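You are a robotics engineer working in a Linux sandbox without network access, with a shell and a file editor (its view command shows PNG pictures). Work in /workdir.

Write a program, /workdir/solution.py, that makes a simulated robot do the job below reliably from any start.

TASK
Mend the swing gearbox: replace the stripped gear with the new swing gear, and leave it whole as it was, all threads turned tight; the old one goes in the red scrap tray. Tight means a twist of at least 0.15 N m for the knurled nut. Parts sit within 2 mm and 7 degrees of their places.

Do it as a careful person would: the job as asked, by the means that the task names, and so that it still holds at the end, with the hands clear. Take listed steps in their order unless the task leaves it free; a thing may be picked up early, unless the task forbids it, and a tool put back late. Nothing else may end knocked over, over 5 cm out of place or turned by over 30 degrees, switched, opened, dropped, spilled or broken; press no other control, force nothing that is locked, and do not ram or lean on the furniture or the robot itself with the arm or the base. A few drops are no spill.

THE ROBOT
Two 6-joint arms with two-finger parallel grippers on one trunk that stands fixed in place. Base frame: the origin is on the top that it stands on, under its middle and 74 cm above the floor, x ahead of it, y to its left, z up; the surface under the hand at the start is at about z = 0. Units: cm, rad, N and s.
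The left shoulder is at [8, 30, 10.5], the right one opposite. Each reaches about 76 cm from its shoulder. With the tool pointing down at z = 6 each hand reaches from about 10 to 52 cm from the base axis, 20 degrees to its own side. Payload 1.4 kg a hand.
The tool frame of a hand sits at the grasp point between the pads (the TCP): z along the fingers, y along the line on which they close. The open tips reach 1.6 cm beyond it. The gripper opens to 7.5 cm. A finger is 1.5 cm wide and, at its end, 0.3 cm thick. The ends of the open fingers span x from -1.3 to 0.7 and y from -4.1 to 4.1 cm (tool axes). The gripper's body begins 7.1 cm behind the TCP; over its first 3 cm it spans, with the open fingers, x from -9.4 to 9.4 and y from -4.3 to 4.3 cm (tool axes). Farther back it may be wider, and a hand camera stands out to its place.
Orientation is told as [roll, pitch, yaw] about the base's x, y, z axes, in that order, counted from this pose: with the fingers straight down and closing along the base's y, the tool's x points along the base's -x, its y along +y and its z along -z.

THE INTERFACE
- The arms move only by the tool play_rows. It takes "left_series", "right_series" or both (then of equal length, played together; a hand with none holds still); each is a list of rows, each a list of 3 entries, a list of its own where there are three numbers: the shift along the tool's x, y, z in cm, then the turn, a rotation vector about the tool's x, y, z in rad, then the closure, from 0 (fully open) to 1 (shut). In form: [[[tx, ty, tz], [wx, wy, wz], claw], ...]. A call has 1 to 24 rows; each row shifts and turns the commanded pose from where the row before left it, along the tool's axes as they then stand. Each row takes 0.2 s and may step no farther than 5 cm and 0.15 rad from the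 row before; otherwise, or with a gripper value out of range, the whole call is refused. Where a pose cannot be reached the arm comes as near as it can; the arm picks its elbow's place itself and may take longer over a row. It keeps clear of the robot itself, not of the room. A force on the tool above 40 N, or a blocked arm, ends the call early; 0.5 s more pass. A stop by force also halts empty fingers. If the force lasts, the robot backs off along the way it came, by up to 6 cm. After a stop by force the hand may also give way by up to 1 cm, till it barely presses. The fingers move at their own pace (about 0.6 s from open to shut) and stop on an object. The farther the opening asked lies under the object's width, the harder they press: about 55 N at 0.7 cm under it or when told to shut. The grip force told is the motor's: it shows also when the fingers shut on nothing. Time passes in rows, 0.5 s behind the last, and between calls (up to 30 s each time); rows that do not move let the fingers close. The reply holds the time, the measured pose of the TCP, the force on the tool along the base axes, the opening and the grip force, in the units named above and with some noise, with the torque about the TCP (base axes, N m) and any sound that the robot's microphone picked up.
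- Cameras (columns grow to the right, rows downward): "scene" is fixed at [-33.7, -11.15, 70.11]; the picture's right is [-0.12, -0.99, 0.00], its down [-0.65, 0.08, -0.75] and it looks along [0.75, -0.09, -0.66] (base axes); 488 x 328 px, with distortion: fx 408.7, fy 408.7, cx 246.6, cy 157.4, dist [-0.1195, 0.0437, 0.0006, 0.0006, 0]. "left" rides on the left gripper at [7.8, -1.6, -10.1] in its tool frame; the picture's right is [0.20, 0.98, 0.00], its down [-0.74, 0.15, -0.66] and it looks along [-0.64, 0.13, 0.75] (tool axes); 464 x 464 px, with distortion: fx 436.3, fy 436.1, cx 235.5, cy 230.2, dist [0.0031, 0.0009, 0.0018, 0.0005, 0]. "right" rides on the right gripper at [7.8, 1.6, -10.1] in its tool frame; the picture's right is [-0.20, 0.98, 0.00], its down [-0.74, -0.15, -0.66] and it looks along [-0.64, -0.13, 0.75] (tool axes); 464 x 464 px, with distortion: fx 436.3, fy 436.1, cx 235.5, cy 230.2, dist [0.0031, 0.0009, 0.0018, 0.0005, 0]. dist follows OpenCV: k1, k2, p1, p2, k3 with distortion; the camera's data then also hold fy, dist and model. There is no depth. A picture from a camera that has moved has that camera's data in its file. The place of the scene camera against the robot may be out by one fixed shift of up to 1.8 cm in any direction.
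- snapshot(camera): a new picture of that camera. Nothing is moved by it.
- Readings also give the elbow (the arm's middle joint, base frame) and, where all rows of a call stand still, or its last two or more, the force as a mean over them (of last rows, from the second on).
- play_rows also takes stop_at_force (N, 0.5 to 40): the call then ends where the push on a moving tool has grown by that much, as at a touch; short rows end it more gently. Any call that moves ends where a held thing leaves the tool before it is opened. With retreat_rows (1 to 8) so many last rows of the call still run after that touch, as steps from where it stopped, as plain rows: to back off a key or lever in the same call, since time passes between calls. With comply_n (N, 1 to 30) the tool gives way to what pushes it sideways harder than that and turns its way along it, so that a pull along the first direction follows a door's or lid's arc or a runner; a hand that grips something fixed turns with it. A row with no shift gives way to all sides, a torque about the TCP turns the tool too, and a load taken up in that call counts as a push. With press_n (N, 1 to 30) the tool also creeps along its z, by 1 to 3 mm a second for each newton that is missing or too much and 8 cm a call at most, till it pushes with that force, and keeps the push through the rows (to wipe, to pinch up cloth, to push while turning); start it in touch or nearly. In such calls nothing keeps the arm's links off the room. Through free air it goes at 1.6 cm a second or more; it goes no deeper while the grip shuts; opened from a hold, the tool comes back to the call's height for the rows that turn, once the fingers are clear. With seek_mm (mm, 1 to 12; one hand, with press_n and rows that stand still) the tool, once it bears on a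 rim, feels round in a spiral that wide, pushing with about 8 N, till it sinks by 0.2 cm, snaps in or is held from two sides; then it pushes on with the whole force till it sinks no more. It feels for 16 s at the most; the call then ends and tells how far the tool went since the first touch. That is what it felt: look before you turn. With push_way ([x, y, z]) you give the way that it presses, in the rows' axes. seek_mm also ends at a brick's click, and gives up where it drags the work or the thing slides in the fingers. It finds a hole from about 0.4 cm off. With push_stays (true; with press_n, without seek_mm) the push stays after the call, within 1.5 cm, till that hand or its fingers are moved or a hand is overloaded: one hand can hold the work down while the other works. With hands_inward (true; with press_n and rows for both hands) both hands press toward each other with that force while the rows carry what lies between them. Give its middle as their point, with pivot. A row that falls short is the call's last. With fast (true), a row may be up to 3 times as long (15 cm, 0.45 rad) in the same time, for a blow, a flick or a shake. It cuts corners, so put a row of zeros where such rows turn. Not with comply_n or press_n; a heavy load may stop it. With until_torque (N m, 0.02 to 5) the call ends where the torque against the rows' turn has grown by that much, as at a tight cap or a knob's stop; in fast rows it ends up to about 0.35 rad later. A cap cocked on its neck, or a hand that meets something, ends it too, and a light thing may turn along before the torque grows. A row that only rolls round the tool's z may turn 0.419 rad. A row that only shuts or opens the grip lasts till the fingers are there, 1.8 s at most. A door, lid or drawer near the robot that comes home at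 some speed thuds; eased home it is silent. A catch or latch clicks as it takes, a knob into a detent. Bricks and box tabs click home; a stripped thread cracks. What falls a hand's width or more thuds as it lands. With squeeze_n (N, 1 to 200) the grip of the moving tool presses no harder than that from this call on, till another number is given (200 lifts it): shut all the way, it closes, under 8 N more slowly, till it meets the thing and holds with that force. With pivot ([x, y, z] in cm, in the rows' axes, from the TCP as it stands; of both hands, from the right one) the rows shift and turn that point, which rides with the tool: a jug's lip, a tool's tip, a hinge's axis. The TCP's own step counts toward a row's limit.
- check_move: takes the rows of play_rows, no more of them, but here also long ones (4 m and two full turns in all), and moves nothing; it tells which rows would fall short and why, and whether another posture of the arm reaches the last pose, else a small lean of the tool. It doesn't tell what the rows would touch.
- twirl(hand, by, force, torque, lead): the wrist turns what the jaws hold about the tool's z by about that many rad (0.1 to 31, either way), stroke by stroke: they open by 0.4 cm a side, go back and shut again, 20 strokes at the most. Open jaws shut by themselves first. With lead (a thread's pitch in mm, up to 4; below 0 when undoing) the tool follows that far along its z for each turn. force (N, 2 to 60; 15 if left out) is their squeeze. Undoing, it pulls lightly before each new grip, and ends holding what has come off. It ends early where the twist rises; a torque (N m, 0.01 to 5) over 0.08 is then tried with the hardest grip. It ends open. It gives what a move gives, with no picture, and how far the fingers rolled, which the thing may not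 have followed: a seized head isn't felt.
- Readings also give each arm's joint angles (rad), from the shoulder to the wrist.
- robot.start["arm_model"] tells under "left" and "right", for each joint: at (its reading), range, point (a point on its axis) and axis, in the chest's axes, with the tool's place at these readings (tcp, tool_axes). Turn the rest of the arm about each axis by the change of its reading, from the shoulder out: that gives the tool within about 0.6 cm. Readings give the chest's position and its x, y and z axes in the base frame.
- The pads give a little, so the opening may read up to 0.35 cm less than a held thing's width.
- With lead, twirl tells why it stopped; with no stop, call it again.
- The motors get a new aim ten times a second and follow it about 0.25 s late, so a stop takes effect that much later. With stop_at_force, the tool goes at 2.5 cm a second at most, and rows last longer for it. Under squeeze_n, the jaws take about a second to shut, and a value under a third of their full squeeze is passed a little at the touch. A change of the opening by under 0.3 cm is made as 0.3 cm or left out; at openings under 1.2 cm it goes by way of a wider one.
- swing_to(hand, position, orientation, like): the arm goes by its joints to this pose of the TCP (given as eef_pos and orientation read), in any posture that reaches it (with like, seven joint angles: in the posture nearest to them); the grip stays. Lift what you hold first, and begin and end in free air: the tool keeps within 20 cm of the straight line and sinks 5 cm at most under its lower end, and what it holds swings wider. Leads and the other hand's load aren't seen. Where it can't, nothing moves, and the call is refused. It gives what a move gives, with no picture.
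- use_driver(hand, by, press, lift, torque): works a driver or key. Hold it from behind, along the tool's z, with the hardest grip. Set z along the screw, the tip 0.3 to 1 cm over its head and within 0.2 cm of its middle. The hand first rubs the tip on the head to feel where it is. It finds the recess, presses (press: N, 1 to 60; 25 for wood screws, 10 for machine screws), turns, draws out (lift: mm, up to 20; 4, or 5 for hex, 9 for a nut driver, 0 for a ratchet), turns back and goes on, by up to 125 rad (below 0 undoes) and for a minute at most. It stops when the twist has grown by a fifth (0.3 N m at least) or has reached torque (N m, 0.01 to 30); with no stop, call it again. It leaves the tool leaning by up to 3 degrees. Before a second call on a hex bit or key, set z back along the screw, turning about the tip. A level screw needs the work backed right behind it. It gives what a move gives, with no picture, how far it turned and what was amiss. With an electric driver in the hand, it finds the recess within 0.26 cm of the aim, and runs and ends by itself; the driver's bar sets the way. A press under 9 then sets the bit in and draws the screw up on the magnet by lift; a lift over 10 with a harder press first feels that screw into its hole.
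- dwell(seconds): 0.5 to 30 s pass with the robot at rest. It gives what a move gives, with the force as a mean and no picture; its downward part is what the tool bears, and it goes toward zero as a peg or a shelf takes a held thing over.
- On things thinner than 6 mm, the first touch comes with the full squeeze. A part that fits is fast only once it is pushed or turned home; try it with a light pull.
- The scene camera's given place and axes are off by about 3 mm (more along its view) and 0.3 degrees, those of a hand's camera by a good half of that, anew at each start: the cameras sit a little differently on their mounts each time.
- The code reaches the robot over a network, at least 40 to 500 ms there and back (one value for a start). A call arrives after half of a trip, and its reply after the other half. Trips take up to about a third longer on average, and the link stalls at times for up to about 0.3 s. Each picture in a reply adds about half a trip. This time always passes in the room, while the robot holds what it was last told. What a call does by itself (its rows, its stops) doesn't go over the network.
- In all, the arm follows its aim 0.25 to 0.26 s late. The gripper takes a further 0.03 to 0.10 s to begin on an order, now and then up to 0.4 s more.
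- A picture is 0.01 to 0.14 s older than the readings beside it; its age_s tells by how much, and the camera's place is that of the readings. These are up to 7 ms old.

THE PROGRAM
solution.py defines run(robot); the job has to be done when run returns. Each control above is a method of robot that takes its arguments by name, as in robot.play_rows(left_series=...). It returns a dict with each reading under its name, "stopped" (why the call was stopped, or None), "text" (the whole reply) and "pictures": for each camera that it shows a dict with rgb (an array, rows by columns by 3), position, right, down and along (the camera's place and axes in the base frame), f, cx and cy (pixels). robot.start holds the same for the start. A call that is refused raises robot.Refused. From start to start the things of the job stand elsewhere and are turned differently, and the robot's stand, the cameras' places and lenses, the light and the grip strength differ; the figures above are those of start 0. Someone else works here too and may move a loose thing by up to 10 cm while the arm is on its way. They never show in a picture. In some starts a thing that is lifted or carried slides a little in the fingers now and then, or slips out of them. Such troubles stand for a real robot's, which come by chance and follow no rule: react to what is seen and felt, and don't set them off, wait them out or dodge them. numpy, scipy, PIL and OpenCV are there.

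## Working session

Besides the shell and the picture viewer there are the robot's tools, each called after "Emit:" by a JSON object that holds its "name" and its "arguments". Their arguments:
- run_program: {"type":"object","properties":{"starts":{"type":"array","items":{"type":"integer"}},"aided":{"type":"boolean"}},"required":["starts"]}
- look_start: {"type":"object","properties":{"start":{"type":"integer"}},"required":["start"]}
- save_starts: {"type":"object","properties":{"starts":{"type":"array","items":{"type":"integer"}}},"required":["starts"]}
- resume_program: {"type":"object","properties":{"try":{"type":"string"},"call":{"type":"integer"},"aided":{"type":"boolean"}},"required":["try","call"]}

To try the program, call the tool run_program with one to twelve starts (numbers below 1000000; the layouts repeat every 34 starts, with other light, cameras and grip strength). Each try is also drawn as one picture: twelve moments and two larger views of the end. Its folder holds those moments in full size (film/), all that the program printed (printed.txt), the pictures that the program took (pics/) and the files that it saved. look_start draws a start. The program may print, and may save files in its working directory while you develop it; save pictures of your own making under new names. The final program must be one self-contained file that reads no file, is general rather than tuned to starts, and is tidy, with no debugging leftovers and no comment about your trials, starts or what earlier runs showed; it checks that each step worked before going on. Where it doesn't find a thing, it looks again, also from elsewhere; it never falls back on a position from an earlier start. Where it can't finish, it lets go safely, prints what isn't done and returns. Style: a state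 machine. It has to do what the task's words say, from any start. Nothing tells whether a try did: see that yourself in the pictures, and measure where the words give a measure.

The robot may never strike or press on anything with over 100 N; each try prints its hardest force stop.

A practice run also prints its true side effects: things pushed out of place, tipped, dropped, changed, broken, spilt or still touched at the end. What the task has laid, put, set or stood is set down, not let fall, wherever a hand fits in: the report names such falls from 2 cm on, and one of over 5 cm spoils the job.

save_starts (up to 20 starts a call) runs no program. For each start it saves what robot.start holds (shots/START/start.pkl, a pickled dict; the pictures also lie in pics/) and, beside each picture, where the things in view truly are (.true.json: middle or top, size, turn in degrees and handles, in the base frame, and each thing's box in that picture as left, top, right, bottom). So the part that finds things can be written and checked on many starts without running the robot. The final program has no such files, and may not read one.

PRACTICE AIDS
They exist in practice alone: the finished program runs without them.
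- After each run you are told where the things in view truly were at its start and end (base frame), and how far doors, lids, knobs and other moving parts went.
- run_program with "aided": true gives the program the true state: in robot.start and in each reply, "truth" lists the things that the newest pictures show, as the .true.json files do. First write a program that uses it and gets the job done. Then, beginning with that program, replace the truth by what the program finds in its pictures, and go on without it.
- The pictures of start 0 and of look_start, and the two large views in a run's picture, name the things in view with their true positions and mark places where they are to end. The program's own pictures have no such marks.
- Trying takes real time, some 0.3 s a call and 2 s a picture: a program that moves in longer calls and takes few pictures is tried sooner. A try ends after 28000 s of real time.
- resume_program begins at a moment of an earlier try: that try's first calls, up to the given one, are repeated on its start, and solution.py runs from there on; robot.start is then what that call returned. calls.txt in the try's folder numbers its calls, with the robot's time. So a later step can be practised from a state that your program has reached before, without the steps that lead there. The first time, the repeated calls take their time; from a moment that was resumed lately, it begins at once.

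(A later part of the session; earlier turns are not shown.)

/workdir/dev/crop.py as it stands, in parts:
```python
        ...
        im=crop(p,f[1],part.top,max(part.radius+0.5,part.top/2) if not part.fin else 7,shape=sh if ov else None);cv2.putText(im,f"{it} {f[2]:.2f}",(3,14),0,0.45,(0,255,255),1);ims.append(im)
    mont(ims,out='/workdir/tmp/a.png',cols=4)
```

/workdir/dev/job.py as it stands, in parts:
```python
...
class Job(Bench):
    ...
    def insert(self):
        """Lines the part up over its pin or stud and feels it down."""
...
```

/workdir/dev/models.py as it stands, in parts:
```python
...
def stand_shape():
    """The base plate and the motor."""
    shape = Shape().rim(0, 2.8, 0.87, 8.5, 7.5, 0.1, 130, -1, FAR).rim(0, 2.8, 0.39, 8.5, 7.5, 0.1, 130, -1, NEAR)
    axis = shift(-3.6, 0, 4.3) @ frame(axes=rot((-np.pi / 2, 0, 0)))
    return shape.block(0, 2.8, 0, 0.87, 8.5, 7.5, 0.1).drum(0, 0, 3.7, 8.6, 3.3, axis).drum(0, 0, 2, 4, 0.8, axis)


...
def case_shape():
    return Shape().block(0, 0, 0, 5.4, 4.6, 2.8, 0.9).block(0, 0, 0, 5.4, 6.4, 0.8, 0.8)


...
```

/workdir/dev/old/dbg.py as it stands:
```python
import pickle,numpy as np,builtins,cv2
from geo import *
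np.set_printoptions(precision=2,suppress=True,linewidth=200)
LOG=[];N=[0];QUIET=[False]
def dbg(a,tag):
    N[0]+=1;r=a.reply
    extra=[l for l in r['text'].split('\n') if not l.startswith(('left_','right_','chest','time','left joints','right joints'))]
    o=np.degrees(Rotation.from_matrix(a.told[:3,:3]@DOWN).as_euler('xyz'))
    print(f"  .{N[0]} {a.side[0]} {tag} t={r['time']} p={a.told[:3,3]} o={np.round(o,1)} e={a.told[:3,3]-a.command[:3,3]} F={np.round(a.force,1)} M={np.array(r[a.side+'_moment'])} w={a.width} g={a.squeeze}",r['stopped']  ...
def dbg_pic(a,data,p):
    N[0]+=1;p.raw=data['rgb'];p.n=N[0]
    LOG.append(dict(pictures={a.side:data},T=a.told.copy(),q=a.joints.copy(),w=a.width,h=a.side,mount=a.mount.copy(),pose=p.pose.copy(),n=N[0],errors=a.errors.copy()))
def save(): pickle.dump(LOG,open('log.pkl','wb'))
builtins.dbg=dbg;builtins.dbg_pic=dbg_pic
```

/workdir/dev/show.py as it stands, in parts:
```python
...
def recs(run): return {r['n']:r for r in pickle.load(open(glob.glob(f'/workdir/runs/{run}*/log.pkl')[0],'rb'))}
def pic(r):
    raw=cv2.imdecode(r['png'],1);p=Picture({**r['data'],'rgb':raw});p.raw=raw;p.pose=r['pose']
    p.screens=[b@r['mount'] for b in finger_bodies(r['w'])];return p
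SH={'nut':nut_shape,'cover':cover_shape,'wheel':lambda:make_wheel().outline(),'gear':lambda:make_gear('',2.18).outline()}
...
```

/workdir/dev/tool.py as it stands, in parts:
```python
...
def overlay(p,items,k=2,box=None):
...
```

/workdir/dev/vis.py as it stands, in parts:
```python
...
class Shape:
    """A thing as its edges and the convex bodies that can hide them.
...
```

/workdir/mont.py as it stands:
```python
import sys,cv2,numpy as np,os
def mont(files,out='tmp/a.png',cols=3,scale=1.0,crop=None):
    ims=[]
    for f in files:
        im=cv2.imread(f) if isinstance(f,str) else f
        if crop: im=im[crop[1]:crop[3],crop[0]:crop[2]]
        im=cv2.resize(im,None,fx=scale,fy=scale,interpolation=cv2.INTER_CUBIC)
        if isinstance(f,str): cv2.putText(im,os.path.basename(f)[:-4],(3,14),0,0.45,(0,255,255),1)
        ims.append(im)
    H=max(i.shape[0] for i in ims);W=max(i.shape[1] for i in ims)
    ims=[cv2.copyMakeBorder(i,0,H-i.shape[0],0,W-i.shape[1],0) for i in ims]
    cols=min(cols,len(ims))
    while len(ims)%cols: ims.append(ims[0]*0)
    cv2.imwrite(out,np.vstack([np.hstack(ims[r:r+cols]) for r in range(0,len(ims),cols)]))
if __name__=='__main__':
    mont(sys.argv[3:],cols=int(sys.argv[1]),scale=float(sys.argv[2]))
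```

Emit:
{"name": "run_program", "arguments": {"starts": [119,121,122,123,124,125,126,127,128,129,130,131], "aided": true}}

```text
start 119: the program ran to its end; ended at 1024 s after 748 calls; force stops 0; side effects: none; picture: runs/036_start119/film.png
truly, at the start (base frame, cm): swing gear case middle [33.2, -3.6, 3.8], turned -53.0 degrees; new swing gear middle [14.6, 14.6, 1.5], turned -35.0 degrees; worm wheel middle [30.1, -4.2, 5.6], turned -53.0 degrees; gearbox cover middle [31.0, -5.3, 6.5], turned -53.0 degrees; knurled nut middle [27.6, -0.8, 7.0], turned -53.0 degrees; knurled nut middle [34.3, -9.8, 7.0], turned -53.0 degrees; scrap top [46.9, -21.0, 0.4], turned -56.0 degrees; red scrap tray middle [46.9, -21.0, 1.2], turned -56.0 degrees; blue spares tray middle [14.6, 14.6, 0.6], turned -35.0 degrees; gearbox leaflet middle [53.3, 15.8, 13.3], turned -47.0 degrees
truly, at the end (base frame, cm): swing gear case middle [33.2, -3.6, 3.8], turned -53.0 degrees; worm wheel middle [30.1, -4.2, 5.6], turned -53.0 degrees; gearbox cover middle [31.0, -5.3, 6.5], turned -53.0 degrees; knurled nut middle [27.6, -0.8, 7.4], turned -97.0 degrees; knurled nut middle [28.0, -17.1, 0.7], turned -59.0 degrees; stripped gear middle [47.2, -20.1, 1.5], turned -93.0 degrees; scrap top [46.9, -21.0, 0.4], turned -56.0 degrees; blue spares tray middle [14.6, 14.6, 0.6], turned -35.0 degrees; red scrap tray middle [46.9, -21.0, 1.2], turned -56.0 degrees; gearbox leaflet middle [53.3, 15.8, 13.3], turned -47.0 degrees
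insert: the second nut is not where it was
grasp: the second nut is not where it was
grasp: the second nut is not where it was
grasp: the second nut is not where it was
grasp: the second nut is not where it was
grasp: the second nut is not where it was
grasp: the second nut is not where it was
grasp: the second nut is not where it was
Not done: the second nut is yet to be put in its place and turned tight.
Not done: the first nut is yet to be put in its place and turned tight.

start 121: the program ran to its end; ended at 1171 s after 956 calls; force stops 0; side effects: none; picture: runs/036_start121/film.png
truly, at the start (base frame, cm): swing gear case middle [29.2, -3.5, 3.8], turned -35.0 degrees; new swing gear middle [17.0, 13.5, 1.5], turned -54.0 degrees; worm wheel middle [26.4, -5.0, 5.6], turned -35.0 degrees; gearbox cover middle [27.6, -5.8, 6.5], turned -35.0 degrees; knurled nut middle [23.0, -2.5, 7.0], turned -35.0 degrees; knurled nut middle [32.1, -9.0, 7.0], turned -35.0 degrees; scrap top [47.0, -18.7, 0.4], turned -52.0 degrees; red scrap tray middle [47.0, -18.7, 1.2], turned -52.0 degrees; gearbox leaflet middle [49.8, 18.1, 13.3], turned -48.0 degrees; blue spares tray middle [17.0, 13.5, 0.6], turned -54.0 degrees
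truly, at the end (base frame, cm): swing gear case middle [29.2, -3.5, 3.8], turned -35.0 degrees; worm wheel middle [26.4, -4.9, 5.6], turned -35.0 degrees; gearbox cover middle [27.6, -5.8, 6.4], turned -35.0 degrees; knurled nut middle [23.0, -2.5, 7.0], turned -3.0 degrees; knurled nut middle [32.1, -9.0, 7.0], turned -14.0 degrees; stripped gear middle [47.5, -17.4, 1.5], turned -74.0 degrees; scrap top [47.0, -18.7, 0.4], turned -52.0 degrees; blue spares tray middle [17.0, 13.5, 0.6], turned -54.0 degrees; gearbox leaflet middle [49.8, 18.1, 13.3], turned -48.0 degrees; red scrap tray middle [47.0, -18.7, 1.2], turned -52.0 degrees
The gearbox is mended.

start 122: the program ran to its end; ended at 360 s after 207 calls; force stops 0; side effects: none; picture: runs/036_start122/film.png
truly, at the start (base frame, cm): swing gear case middle [38.5, 16.5, 3.8], turned -137.0 degrees; new swing gear middle [55.9, 37.2, 1.5], turned -109.0 degrees; worm wheel middle [37.6, 19.5, 5.6], turned -137.0 degrees; gearbox cover middle [36.6, 18.6, 6.5], turned -137.0 degrees; knurled nut middle [40.7, 22.4, 7.0], turned -137.0 degrees; knurled nut middle [32.5, 14.8, 7.0], turned -137.0 degrees; scrap top [22.4, 2.2, 0.4], turned -128.0 degrees; blue spares tray middle [55.9, 37.2, 0.6], turned -109.0 degrees; gearbox leaflet middle [55.8, -0.1, 13.3], turned -135.0 degrees; red scrap tray middle [22.4, 2.2, 1.2], turned -128.0 degrees
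truly, at the end (base frame, cm): swing gear case middle [38.5, 16.5, 3.8], turned -137.0 degrees; new swing gear middle [55.9, 37.2, 1.5], turned -109.0 degrees; worm wheel middle [37.6, 19.5, 5.6], turned -137.0 degrees; gearbox cover middle [36.6, 18.6, 6.5], turned -137.0 degrees; knurled nut middle [40.7, 22.4, 7.0], turned -137.0 degrees; knurled nut middle [31.3, 21.7, 1.1], turned -137.0 degrees; scrap top [22.4, 2.2, 0.4], turned -128.0 degrees; red scrap tray middle [22.4, 2.2, 1.2], turned -128.0 degrees; blue spares tray middle [55.9, 37.2, 0.6], turned -109.0 degrees
put_aside: there is no room for the first nut
put_aside: there is no room for the first nut
put_aside: there is no room for the first nut
put_aside: there is no room for the first nut
put_aside: there is no room for the first nut
put_aside: there is no room for the first nut
put_aside: there is no room for the first nut
put_aside: there is no room for the first nut
give_up: there is no room for the first nut
Not done: the first nut is yet to be put on the table.
Not done: the second nut is yet to be put on the table.
Not done: the cover is yet to be put on the table.
Not done: the worm wheel is yet to be put on the table.
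Not done: the stripped gear is yet to be put in the scrap tray.
Not done: the new gear is yet to be put in its place.
Not done: the worm wheel is yet to be put in its place.
Not done: the cover is yet to be put in its place.
Not done: the second nut is yet to be put in its place and turned tight.
Not done: the first nut is yet to be put in its place and turned tight.

start 123: the program ran to its end; ended at 1358 s after 1012 calls; force stops 0; side effects: none; picture: runs/036_start123/film.png
truly, at the start (base frame, cm): swing gear case middle [31.0, -13.6, 3.8], turned -47.0 degrees; new swing gear middle [17.6, 7.6, 1.5], turned -70.0 degrees; gearbox cover middle [28.9, -15.5, 6.5], turned -47.0 degrees; knurled nut middle [32.8, -19.6, 7.0], turned -47.0 degrees; scrap top [53.1, -27.9, 0.4], turned -56.0 degrees; red scrap tray middle [53.1, -27.9, 1.2], turned -56.0 degrees; gearbox leaflet middle [56.0, 6.4, 13.3], turned -44.0 degrees; blue spares tray middle [17.6, 7.6, 0.6], turned -70.0 degrees
truly, at the end (base frame, cm): swing gear case middle [31.0, -13.6, 3.8], turned -47.0 degrees; worm wheel middle [28.0, -14.5, 5.6], turned -46.0 degrees; gearbox cover middle [28.9, -15.6, 6.4], turned -47.0 degrees; knurled nut middle [25.1, -11.4, 7.0], turned -55.0 degrees; knurled nut middle [32.8, -19.6, 7.0], turned -41.0 degrees; stripped gear middle [53.5, -27.3, 1.5], turned -87.0 degrees; scrap top [53.1, -27.9, 0.4], turned -56.0 degrees; blue spares tray middle [17.6, 7.6, 0.6], turned -70.0 degrees; red scrap tray middle [53.1, -27.9, 1.2], turned -56.0 degrees
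grasp: the cover is not where it was
The gearbox is mended.

start 124: the program ran to its end; ended at 1253 s after 984 calls; force stops 0; side effects: none; picture: runs/036_start124/film.png
truly, at the start (base frame, cm): swing gear case middle [17.3, 11.5, 3.8], turned -87.0 degrees; new swing gear middle [26.8, 33.0, 1.5], turned -114.0 degrees; gearbox cover middle [14.5, 11.4, 6.5], turned -87.0 degrees; knurled nut middle [14.2, 17.0, 7.0], turned -87.0 degrees; knurled nut middle [14.8, 5.8, 7.0], turned -87.0 degrees; scrap top [29.7, -14.9, 0.4], turned -82.0 degrees; blue spares tray middle [26.8, 33.0, 0.6], turned -114.0 degrees; red scrap tray middle [29.7, -14.9, 1.2], turned -82.0 degrees; gearbox leaflet middle [59.1, 14.4, 13.3], turned -93.0 degrees
truly, at the end (base frame, cm): swing gear case middle [17.3, 11.5, 3.8], turned -87.0 degrees; worm wheel middle [14.5, 12.8, 5.6], turned -87.0 degrees; gearbox cover middle [14.6, 11.4, 6.4], turned -87.0 degrees; knurled nut middle [14.2, 17.0, 7.0], turned -57.0 degrees; knurled nut middle [14.8, 5.8, 7.0], turned -62.0 degrees; stripped gear middle [29.3, -15.5, 1.5], turned -94.0 degrees; scrap top [29.7, -14.9, 0.4], turned -82.0 degrees; blue spares tray middle [26.8, 33.0, 0.6], turned -114.0 degrees; red scrap tray middle [29.7, -14.9, 1.2], turned -82.0 degrees
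grasp: the fingers have met the stripped gear
grasp: the first nut is not where it was
tighten: the first nut does not come tight
The gearbox is mended.

start 125: the program ran to its end; ended at 1039 s after 771 calls; force stops 0; side effects: none; picture: runs/036_start125/film.png
truly, at the start (base frame, cm): swing gear case middle [33.7, -11.7, 3.8], turned -65.0 degrees; new swing gear middle [10.8, 8.4, 1.5], turned -45.0 degrees; worm wheel middle [30.5, -11.6, 5.6], turned -65.0 degrees; gearbox cover middle [31.1, -12.9, 6.5], turned -65.0 degrees; knurled nut middle [28.8, -7.8, 7.0], turned -65.0 degrees; knurled nut middle [33.5, -18.0, 7.0], turned -65.0 degrees; scrap top [48.7, -28.1, 0.4], turned -50.0 degrees; red scrap tray middle [48.7, -28.1, 1.2], turned -50.0 degrees; gearbox leaflet middle [52.3, 9.3, 13.3], turned -46.0 degrees; blue spares tray middle [10.8, 8.4, 0.6], turned -45.0 degrees
truly, at the end (base frame, cm): swing gear case middle [33.6, -11.7, 3.8], turned -65.0 degrees; new swing gear middle [31.8, -14.3, 4.1], turned -136.0 degrees; worm wheel middle [30.5, -11.6, 5.6], turned -65.0 degrees; gearbox cover middle [31.0, -12.9, 6.5], turned -65.0 degrees; knurled nut middle [28.8, -7.8, 7.4], turned -155.0 degrees; knurled nut middle [20.8, -13.2, 0.7], turned 63.0 degrees; stripped gear middle [48.9, -26.8, 1.5], turned -101.0 degrees; scrap top [48.7, -28.1, 0.4], turned -50.0 degrees; blue spares tray middle [10.8, 8.4, 0.6], turned -45.0 degrees; red scrap tray middle [48.7, -28.1, 1.2], turned -50.0 degrees; gearbox leaflet middle [52.3, 9.3, 13.3], turned -46.0 degrees
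grasp: the new gear is not where it was
insert: the second nut is not where it was
grasp: the second nut is not where it was
grasp: the second nut is not where it was
grasp: the second nut is not where it was
grasp: the second nut is not where it was
grasp: the second nut is not where it was
grasp: the second nut is not where it was
grasp: the second nut is not where it was
Not done: the second nut is yet to be put in its place and turned tight.
Not done: the first nut is yet to be put in its place and turned tight.

start 126: the program ran to its end; ended at 400 s after 298 calls; force stops 0; side effects: none; picture: runs/036_start126/film.png
truly, at the start (base frame, cm): swing gear case middle [29.9, 18.6, 3.8], turned -100.0 degrees; new swing gear middle [29.8, 38.8, 1.5], turned -103.0 degrees; worm wheel middle [27.3, 20.4, 5.6], turned -100.0 degrees; gearbox cover middle [27.1, 19.1, 6.5], turned -100.0 degrees; knurled nut middle [28.1, 24.6, 7.0], turned -100.0 degrees; knurled nut middle [26.1, 13.5, 7.0], turned -100.0 degrees; scrap top [29.4, -10.1, 0.4], turned -71.0 degrees; blue spares tray middle [29.8, 38.8, 0.6], turned -103.0 degrees; gearbox leaflet middle [58.3, 18.4, 13.3], turned -95.0 degrees; red scrap tray middle [29.4, -10.1, 1.2], turned -71.0 degrees
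truly, at the end (base frame, cm): swing gear case middle [29.9, 18.6, 3.8], turned -100.0 degrees; new swing gear middle [29.8, 38.8, 1.5], turned -103.0 degrees; worm wheel middle [27.3, 20.4, 5.6], turned -100.0 degrees; gearbox cover middle [27.1, 19.0, 6.5], turned -100.0 degrees; knurled nut middle [24.4, 6.6, 0.7], turned -104.0 degrees; scrap top [29.4, -10.1, 0.4], turned -71.0 degrees; blue spares tray middle [29.8, 38.8, 0.6], turned -103.0 degrees; red scrap tray middle [29.4, -10.1, 1.2], turned -71.0 degrees
deliver: the second nut is not seen in the hand
recover: the second nut is not seen in the hand
recover: the second nut is not seen in the hand
recover: the second nut is not seen in the hand
recover: the second nut is not seen in the hand
recover: the second nut is not seen in the hand
recover: the second nut is not seen in the hand
recover: the second nut is not seen in the hand
give_up: the second nut is not seen in the hand
Not done: the second nut is yet to be put on the table.
Not done: the cover is yet to be put on the table.
Not done: the worm wheel is yet to be put on the table.
Not done: the stripped gear is yet to be put in the scrap tray.
Not done: the new gear is yet to be put in its place.
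Not done: the worm wheel is yet to be put in its place.
Not done: the cover is yet to be put in its place.
Not done: the second nut is yet to be put in its place and turned tight.
Not done: the first nut is yet to be put in its place and turned tight.

start 127: the program ran to its end; ended at 546 s after 353 calls; force stops 0; side effects: none; picture: runs/036_start127/film.png
truly, at the start (base frame, cm): swing gear case middle [23.2, -8.7, 3.8], turned -76.0 degrees; new swing gear middle [32.4, 13.6, 1.5], turned -88.0 degrees; worm wheel middle [20.2, -8.0, 5.6], turned -76.0 degrees; gearbox cover middle [20.5, -9.4, 6.5], turned -76.0 degrees; knurled nut middle [19.1, -4.0, 7.0], turned -76.0 degrees; knurled nut middle [21.9, -14.8, 7.0], turned -76.0 degrees; scrap top [34.7, -32.6, 0.4], turned -93.0 degrees; red scrap tray middle [34.7, -32.6, 1.2], turned -93.0 degrees; blue spares tray middle [32.4, 13.6, 0.6], turned -88.0 degrees; gearbox leaflet middle [62.2, -6.8, 13.3], turned -92.0 degrees
truly, at the end (base frame, cm): swing gear case middle [23.2, -8.7, 3.8], turned -76.0 degrees; new swing gear middle [32.4, 13.6, 1.5], turned -88.0 degrees; worm wheel middle [20.2, -8.1, 5.6], turned -75.0 degrees; gearbox cover middle [15.0, -15.3, 1.7], turned -90.0 degrees; knurled nut middle [33.3, -20.0, 0.7], turned -52.0 degrees; knurled nut middle [26.1, -21.3, 0.7], turned -33.0 degrees; stripped gear middle [20.9, -10.9, 4.1], turned -76.0 degrees; scrap top [34.7, -32.6, 0.4], turned -93.0 degrees; red scrap tray middle [34.7, -32.6, 1.2], turned -93.0 degrees; blue spares tray middle [32.4, 13.6, 0.6], turned -88.0 degrees
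put_aside: there is no room for the cover
put_aside: there is no room for the cover
put_aside: there is no room for the cover
put_aside: there is no room for the cover
put_aside: there is no room for the cover
put_aside: there is no room for the cover
put_aside: there is no room for the cover
put_aside: there is no room for the cover
give_up: there is no room for the cover
Not done: the cover is yet to be put on the table.
Not done: the worm wheel is yet to be put on the table.
Not done: the stripped gear is yet to be put in the scrap tray.
Not done: the new gear is yet to be put in its place.
Not done: the worm wheel is yet to be put in its place.
Not done: the cover is yet to be put in its place.
Not done: the second nut is yet to be put in its place and turned tight.
Not done: the first nut is yet to be put in its place and turned tight.

start 128: the program ran to its end; ended at 1286 s after 1110 calls; force stops 0; side effects: none; picture: runs/036_start128/film.png
truly, at the start (base frame, cm): swing gear case middle [31.7, -14.7, 3.8], turned -28.0 degrees; new swing gear middle [20.3, 3.7, 1.5], turned -72.0 degrees; worm wheel middle [29.2, -16.6, 5.6], turned -28.0 degrees; gearbox cover middle [30.4, -17.2, 6.5], turned -28.0 degrees; knurled nut middle [25.5, -14.6, 7.0], turned -28.0 degrees; knurled nut middle [35.4, -19.9, 7.0], turned -28.0 degrees; scrap top [54.0, -25.7, 0.4], turned -37.0 degrees; red scrap tray middle [54.0, -25.7, 1.2], turned -37.0 degrees; gearbox leaflet middle [56.4, 5.7, 13.3], turned -34.0 degrees; blue spares tray middle [20.3, 3.7, 0.6], turned -72.0 degrees
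truly, at the end (base frame, cm): swing gear case middle [31.7, -14.7, 3.8], turned -29.0 degrees; worm wheel middle [29.2, -16.5, 5.6], turned -28.0 degrees; gearbox cover middle [30.4, -17.2, 6.5], turned -29.0 degrees; knurled nut middle [25.5, -14.5, 7.0], turned -22.0 degrees; knurled nut middle [35.3, -19.8, 7.4], turned -96.0 degrees; stripped gear middle [54.3, -24.7, 1.5], turned -66.0 degrees; scrap top [54.0, -25.7, 0.4], turned -37.0 degrees; blue spares tray middle [20.3, 3.7, 0.6], turned -72.0 degrees; red scrap tray middle [54.0, -25.7, 1.2], turned -37.0 degrees
insert: the first nut is not where it was
grasp: the first nut is not where it was
grasp: the first nut is not where it was
grasp: the first nut is not where it was
grasp: the first nut is not where it was
grasp: the first nut is not where it was
grasp: the first nut is not where it was
grasp: the first nut is not where it was
Not done: the first nut is yet to be put in its place and turned tight.

start 129: the program ran to its end; ended at 497 s after 341 calls; force stops 0; side effects: none; picture: runs/036_start129/film.png
truly, at the start (base frame, cm): swing gear case middle [22.8, -8.2, 3.8], turned -111.0 degrees; new swing gear middle [32.7, 14.1, 1.5], turned -109.0 degrees; worm wheel middle [20.6, -5.9, 5.6], turned -111.0 degrees; gearbox cover middle [20.1, -7.2, 6.5], turned -111.0 degrees; knurled nut middle [22.1, -1.9, 7.0], turned -111.0 degrees; knurled nut middle [18.2, -12.4, 7.0], turned -111.0 degrees; scrap top [32.4, -30.8, 0.4], turned -67.0 degrees; red scrap tray middle [32.4, -30.8, 1.2], turned -67.0 degrees; blue spares tray middle [32.7, 14.1, 0.6], turned -109.0 degrees; gearbox leaflet middle [60.8, -8.2, 13.3], turned -98.0 degrees
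truly, at the end (base frame, cm): swing gear case middle [22.8, -8.2, 3.8], turned -111.0 degrees; new swing gear middle [32.7, 14.1, 1.5], turned -109.0 degrees; worm wheel middle [20.6, -5.9, 5.6], turned -111.0 degrees; gearbox cover middle [17.9, -13.8, 4.9], turned -178.0 degrees; knurled nut middle [34.3, -10.7, 0.7], turned -96.0 degrees; knurled nut middle [31.4, -18.6, 0.7], turned -81.0 degrees; stripped gear middle [19.6, -8.6, 4.1], turned -111.0 degrees; scrap top [32.4, -30.8, 0.4], turned -67.0 degrees; red scrap tray middle [32.4, -30.8, 1.2], turned -67.0 degrees; blue spares tray middle [32.7, 14.1, 0.6], turned -109.0 degrees
put_aside: there is no room for the cover
put_aside: there is no room for the cover
put_aside: there is no room for the cover
put_aside: there is no room for the cover
put_aside: there is no room for the cover
put_aside: there is no room for the cover
put_aside: there is no room for the cover
put_aside: there is no room for the cover
give_up: there is no room for the cover
Not done: the cover is yet to be put on the table.
Not done: the worm wheel is yet to be put on the table.
Not done: the stripped gear is yet to be put in the scrap tray.
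Not done: the new gear is yet to be put in its place.
Not done: the worm wheel is yet to be put in its place.
Not done: the cover is yet to be put in its place.
Not done: the second nut is yet to be put in its place and turned tight.
Not done: the first nut is yet to be put in its place and turned tight.

start 130: the program ran to its end; ended at 1396 s after 1071 calls; force stops 0; side effects: none; picture: runs/036_start130/film.png
truly, at the start (base frame, cm): swing gear case middle [39.3, 18.6, 3.8], turned -161.0 degrees; new swing gear middle [56.2, 36.7, 1.5], turned -113.0 degrees; worm wheel middle [39.7, 21.7, 5.6], turned -161.0 degrees; gearbox cover middle [38.4, 21.2, 6.5], turned -161.0 degrees; knurled nut middle [43.7, 23.1, 7.0], turned -161.0 degrees; knurled nut middle [33.1, 19.4, 7.0], turned -161.0 degrees; scrap top [23.4, 3.1, 0.4], turned -114.0 degrees; blue spares tray middle [56.2, 36.7, 0.6], turned -113.0 degrees; red scrap tray middle [23.4, 3.1, 1.2], turned -114.0 degrees; gearbox leaflet middle [57.7, -2.3, 13.3], turned -134.0 degrees
truly, at the end (base frame, cm): swing gear case middle [39.3, 18.6, 3.8], turned -161.0 degrees; worm wheel middle [39.7, 21.7, 5.6], turned -160.0 degrees; gearbox cover middle [38.3, 21.2, 6.4], turned -161.0 degrees; knurled nut middle [43.6, 23.1, 7.0], turned -175.0 degrees; knurled nut middle [33.1, 19.4, 7.0], turned -86.0 degrees; stripped gear middle [23.5, 2.3, 1.5], turned 153.0 degrees; scrap top [23.4, 3.1, 0.4], turned -114.0 degrees; red scrap tray middle [23.4, 3.1, 1.2], turned -114.0 degrees; blue spares tray middle [56.2, 36.7, 0.6], turned -113.0 degrees
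screw: the first nut is not where it was
grasp: the first nut is not where it was
grasp: the first nut is not where it was
tighten: the first nut is not where it was
grasp: the first nut is not where it was
grasp: the first nut is not where it was
grasp: the first nut is not where it was
grasp: the first nut is not where it was
Not done: the first nut is yet to be put in its place and turned tight.

start 131: the program ran to its end; ended at 931 s after 806 calls; force stops 0; side effects: none; picture: runs/036_start131/film.png
truly, at the start (base frame, cm): swing gear case middle [24.1, -0.2, 3.8], turned -53.0 degrees; new swing gear middle [12.9, 14.4, 1.5], turned -40.0 degrees; worm wheel middle [21.1, -0.8, 5.6], turned -53.0 degrees; gearbox cover middle [21.9, -1.9, 6.5], turned -53.0 degrees; knurled nut middle [18.5, 2.6, 7.0], turned -53.0 degrees; knurled nut middle [25.2, -6.4, 7.0], turned -53.0 degrees; scrap top [49.3, -18.4, 0.4], turned -69.0 degrees; red scrap tray middle [49.3, -18.4, 1.2], turned -69.0 degrees; blue spares tray middle [12.9, 14.4, 0.6], turned -40.0 degrees; gearbox leaflet middle [49.1, 13.4, 13.3], turned -53.0 degrees
truly, at the end (base frame, cm): swing gear case middle [24.1, -0.2, 3.8], turned -53.0 degrees; worm wheel middle [21.0, -0.8, 5.6], turned -53.0 degrees; gearbox cover middle [21.8, -1.9, 6.5], turned -53.0 degrees; knurled nut middle [18.5, 2.6, 7.4], turned -103.0 degrees; knurled nut middle [26.7, -14.1, 0.7], turned 2.0 degrees; stripped gear middle [50.4, -17.0, 1.5], turned -89.0 degrees; scrap top [49.3, -18.4, 0.4], turned -69.0 degrees; blue spares tray middle [12.9, 14.4, 0.6], turned -40.0 degrees; gearbox leaflet middle [49.1, 13.4, 13.3], turned -53.0 degrees; red scrap tray middle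 [49.3, -18.4, 1.2], turned -69.0 degrees
insert: the second nut is not where it was
grasp: the second nut is not where it was
grasp: the second nut is not where it was
grasp: the second nut is not where it was
grasp: the second nut is not where it was
grasp: the second nut is not where it was
grasp: the second nut is not where it was
grasp: the second nut is not where it was
Not done: the second nut is yet to be put in its place and turned tight.
Not done: the first nut is yet to be put in its place and turned tight.
```

```bash
cd /workdir; for s in 119 125 128 131; do grep -m1 -B4 -A0 "TROUBLE the .* nut is not" runs/036_start$s/log.txt | cut -c1-150 | grep -v "^    \."; done; grep -m1 -B4 "TROUBLE" runs/036_start130/log.txt | cut -c1-150; grep -m1 -B6 "TROUBLE" runs/036_start126/log.txt | cut -c1-150; grep -h "nut place" runs/036_start119/log.txt | awk '{printf "%s:%s ",$1,$5}'
```

```text
  #681 box 0.64/111 d=[-0.13  0.07 -0.17] [-0.2  0.2  0.1] z=-0.10 tilt=0.3 
  #681 second nut place 0.42 [-5.6  -0.01  6.79] [ 0. -0.] -0
TROUBLE the second nut is not where it was
find_box 0.30 [ 30.26 -12.97  -0.02]
TROUBLE the second nut is not where it was
  #957 box 0.81/178 d=[ 0.11  0.08 -0.06] [ 0.1 -0.2 -0.6] z=-0.03 tilt=0.4 
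  #957 first nut place 0.42 [ 5.59 -0.    6.97] [-0. -0.] -0
TROUBLE the first nut is not where it was
  #745 box 0.66/138 d=[-0.25  0.11  0.07] [-0.1  0.1  0.3] z=0.05 tilt=0.2 
  #745 second nut place 0.32 [-5.6  -0.01  6.81] [ 0. -0.] 0
TROUBLE the second nut is not where it was
    .960 l2  t=1244.8 p=[32.85 19.48  9.66] s=[-119.   -1.    2.] e=[-0.29  0.02 -0.24] F=[-1.  2. -2.] Mz=-0.01 w=3.08 g=0.0 
    .961 l12 {'fast': True} t=1247.9 p=[33.21 19.42  9.43] s=[115.  -2.   1.] e=[ 0.03 -0.02 -0.22] F=[ 2. -1.  1.] Mz=-0.05 w=3.08 g=0.0 
  #962 box 0.67/166 d=[-0.04 -0.05 -0.02] [0.  0.1 0.1] z=-0.02 tilt=0.3 
  #962 first nut place 0.41 [5.59 0.   6.41] [-0.  0.] 0
TROUBLE the first nut is not where it was
    .245 l1  t=346.5 p=[27.19 24.65  8.84] s=[112.  -5.   1.] e=[-0.16  0.1  -0.37] F=[ 0.  0. -1.] Mz=0.0 w=2.18 g=26.5 
pull 0.33
== lift second nut (call 245, t=346.5)
    .246 l1  t=347.3 p=[27.07 24.61  9.16] s=[112.  -5.   1.] e=[-0.28  0.06 -0.38] F=[ 1.  0. -1.] Mz=-0.02 w=2.18 g=26.5 
== deliver second nut (call 246, t=347.3)
  #247 second nut hand 0.17 [ 0.17 -0.48  2.16] [0.2 0.6] 23
TROUBLE the second nut is not seen in the hand
#25:0.88 #28:0.86 #36:0.82 #43:0.83 #53:0.83 #62:0.87 #71:0.84 #80:0.83 #89:0.86 #99:0.84 #110:0.85 #121:0.84 #144:0.83 #146:0.78 #154:0.83 #161:0.79 #170:0.80 #179:0.81 #191:0.80 #200:0.80 #208:0.82 #219:0.82 #230:0.80 #244:0.82 #681:0.42 #690:0.37 #698:0.44 #706:0.43 #714:0.37 #722:0.47 #727:0.45 #736:0.43 #744:0.42 
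```

```bash
cd /workdir && sed -i 's/f=\[f for f in r\[.fits.\] if f\[0\].endswith(a\[0\])\]\[-1\]/f=[f for f in r["fits"] if f[0].endswith(a[0])][-1]/' dev/crop.py && python3 - <<'EOF'
import sys;sys.path.insert(0,'dev')
from show import *
ims=[]
for run,n in (('036_start119',681),('036_start119',230),('036_start128',957),('036_start131',745),('036_start130',962),('036_start126',247)):
    r=recs(run)[n];p=pic(r);items=[]
    for f in r['fits']:
        if f[0]=='box': items.append((Shape(stand_shape(),case_shape()),f[1]))
        else: items.append((SH[f[0].split()[-1]](),f[1]))
    im=overlay(p,items,1);cv2.putText(im,f"{run} {n}",(3,14),0,0.45,(0,255,255),1);ims.append(im)
mont(ims,out='tmp/a.png',cols=3)
EOF
```

```text
(no output)
```

View /workdir/tmp/a.png

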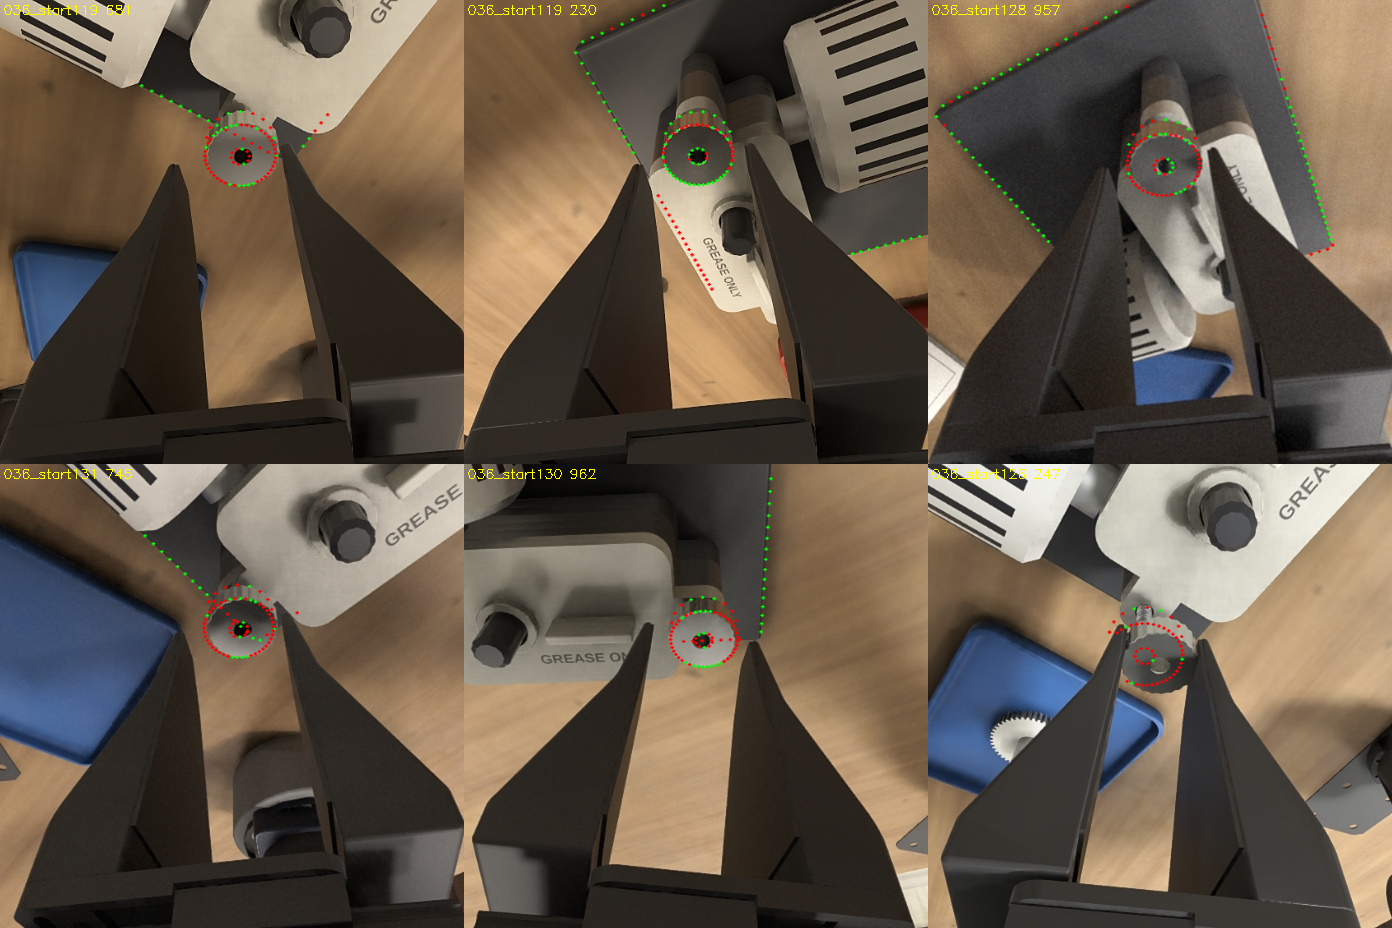

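```bash
cd /workdir && for s in 119 121 123 124 125 128 130 131; do echo $s; sed -n '/== check_seat cover/,/== next_step/p' runs/036_start$s/log.txt | grep "^  #" | cut -c1-120; done; echo; grep -h "cover place" runs/031*/log.txt | cut -c1-70 | head -8;  sed -n '/== unscrew second/,/TROUBLE/p' runs/036_start126/log.txt | grep "^  #" | cut -c1-120 | tail -9; grep -B12 "^pull 0.33" runs/036_start126/log.txt | cut -c1-140
```

```text
119
  #626 cover place 0.84 [ 0.06 -0.06  5.41] [ 0.  -0.1] -0
121
  #619 cover place 0.82 [-0.02 -0.11  5.47] [-0.  -0.1] 0
123
  #614 cover place 0.82 [-0.06 -0.05  5.54] [-0.  -0.1] 0
124
  #550 cover place 0.75 [-0.09  0.02  5.57] [0.1 0. ] 0
125
  #638 cover place 0.84 [ 0.11 -0.13  5.39] [ 0.  -0.1] -0
128
  #670 cover place 0.82 [-0.05 -0.04  5.48] [ 0.1 -0.1] 0
130
  #608 cover place 0.84 [-0.04  0.02  5.43] [ 0.  -0.1] -0
131
  #674 cover place 0.83 [ 0.04 -0.09  5.36] [ 0.  -0.1] -0

  #579 cover place 0.86 [ 0.05 -0.06  5.39] [ 0.  -0.1] -0
  #914 cover place 0.81 [ 0.06 -0.05  5.4 ] [-0. -0.] -0
  #578 cover place 0.87 [-0.01 -0.02  5.44] [-0. -0.] -0
  #936 cover place 0.81 [ 0.06 -0.02  5.41] [-0.  -0.1] -0
  #538 cover place 0.86 [ 0.01 -0.1   5.4 ] [-0.  -0.1] 0
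  #867 cover place 0.81 [ 0.01 -0.1   5.4 ] [ 0.  -0.1] 0
  #725 cover place 0.74 [0.04 0.05 5.45] [0.1 0. ] -0
  #1119 cover place 0.66 [0.05 0.04 5.41] [-0.  0.] -0
  #203 box 0.87/150 d=[-0.05  0.05 -0.  ] [-0.   0.   0.1] z=0.00 tilt=0.1 
  #203 second nut place 0.68 [-5.6  -0.01  6.55] [-0. -0.] -0
  #214 box 0.87/143 d=[ 0.09 -0.04  0.01] [-0.1 -0.1 -0.1] z=0.01 tilt=0.1 
  #214 second nut place 0.74 [-5.6   0.01  6.65] [0. 0.] -0
  #226 box 0.87/142 d=[-0.1   0.04  0.  ] [-0.  -0.   0.2] z=0.01 tilt=0.2 
  #226 second nut place 0.70 [-5.6   0.    6.74] [0. 0.] -0
  #238 box 0.86/157 d=[ 0.06  0.01 -0.02] [ 0.1  0.1 -0.1] z=-0.00 tilt=0.1 
  #238 second nut place 0.75 [-5.6   0.01  6.77] [0. 0.] -0
  #247 second nut hand 0.17 [ 0.17 -0.48  2.16] [0.2 0.6] 23
    .235 l1  t=333.0 p=[27.57 24.52  8.49] s=[112.  -4.   1.] e=[ 0.17  0.07 -0.04] F=[ 1. -0.  1.] Mz=-0.03 w=3.12 g=0.0 
    .236 l2  t=334.0 p=[27.21 24.61  9.76] s=[112.  -5.   1.] e=[-0.2   0.17 -0.33] F=[-0.  0. -0.] Mz=0.03 w=3.12 g=0.0 
    .237 l12 {'fast': True} t=337.1 p=[29.03 24.91 10.21] s=[-122.   -3.    3.] e=[-0.02  0.05 -0.12] F=[ 3. -1.  1.] Mz=0.06 w=3.12 g=0.1 
  #238 box 0.86/157 d=[ 0.06  0.01 -0.02] [ 0.1  0.1 -0.1] z=-0.00 tilt=0.1 
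  #238 second nut place 0.75 [-5.6   0.01  6.77] [0. 0.] -0
    .239 l1  t=338.1 p=[28.73 24.97 10.05] s=[-122.   -3.    3.] e=[-0.05  0.13 -0.07] F=[ 2.  0. -0.] Mz=0.0 w=3.12 g=0.0 
    .240 l2  t=339.1 p=[28.53 25.04  8.75] s=[-122.   -4.    3.] e=[-0.17  0.15 -0.  ] F=[ 0. -1.  0.] Mz=-0.01 w=3.12 g=0.1 
    .241 l1  t=340.0 p=[28.56 25.01  8.63] s=[-121.   -4.    3.] e=[-0.27  0.25 -0.13] F=[1. 0. 1.] Mz=0.01 w=3.12 g=0.0 
    .242 l1  t=340.8 p=[28.67 24.85  8.71] s=[-121.   -3.    3.] e=[-0.26  0.19 -0.14] F=[-0.  1. -0.] Mz=0.03 w=3.12 g=0.0 
    .243 l1 {'squeeze_n': 25} t=342.1 p=[28.64 24.87  8.68] s=[-121.   -3.    3.] e=[-0.29  0.21 -0.17] F=[-2.  1.  1.] Mz=0.0 w=2.21 g=26.1
    .244 l15 {'fast': True} t=345.7 p=[27.55 24.6   8.51] s=[111.  -4.   1.] e=[ 0.2   0.05 -0.15] F=[ 3.  0. -1.] Mz=-0.07 w=2.18 g=25.9 
    .245 l1  t=346.5 p=[27.19 24.65  8.84] s=[112.  -5.   1.] e=[-0.16  0.1  -0.37] F=[ 0.  0. -1.] Mz=0.0 w=2.18 g=26.5 
pull 0.33
```

```bash
cd /workdir && python3 - <<'EOF'
import cv2,numpy as np,sys
sys.path.insert(0,'dev')
from show import *
rows=[]
for s in (122,127,129):
    pl=cv2.imread(f'runs/036_start{s}/plan.png');pl=cv2.resize(pl,(464*604//380,464),interpolation=0)
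    R=recs(f'036_start{s}');c=[r for r in R.values() if r['state'].startswith('calibrate')]
    rows.append(np.hstack([pl]+[pic(r).raw[...,::-1] for r in (c[3],c[7])]))
cv2.imwrite('tmp/a.png',cv2.resize(np.vstack(rows),None,fx=0.85,fy=0.85,interpolation=cv2.INTER_AREA))
EOF
```

```text
(no output)
```

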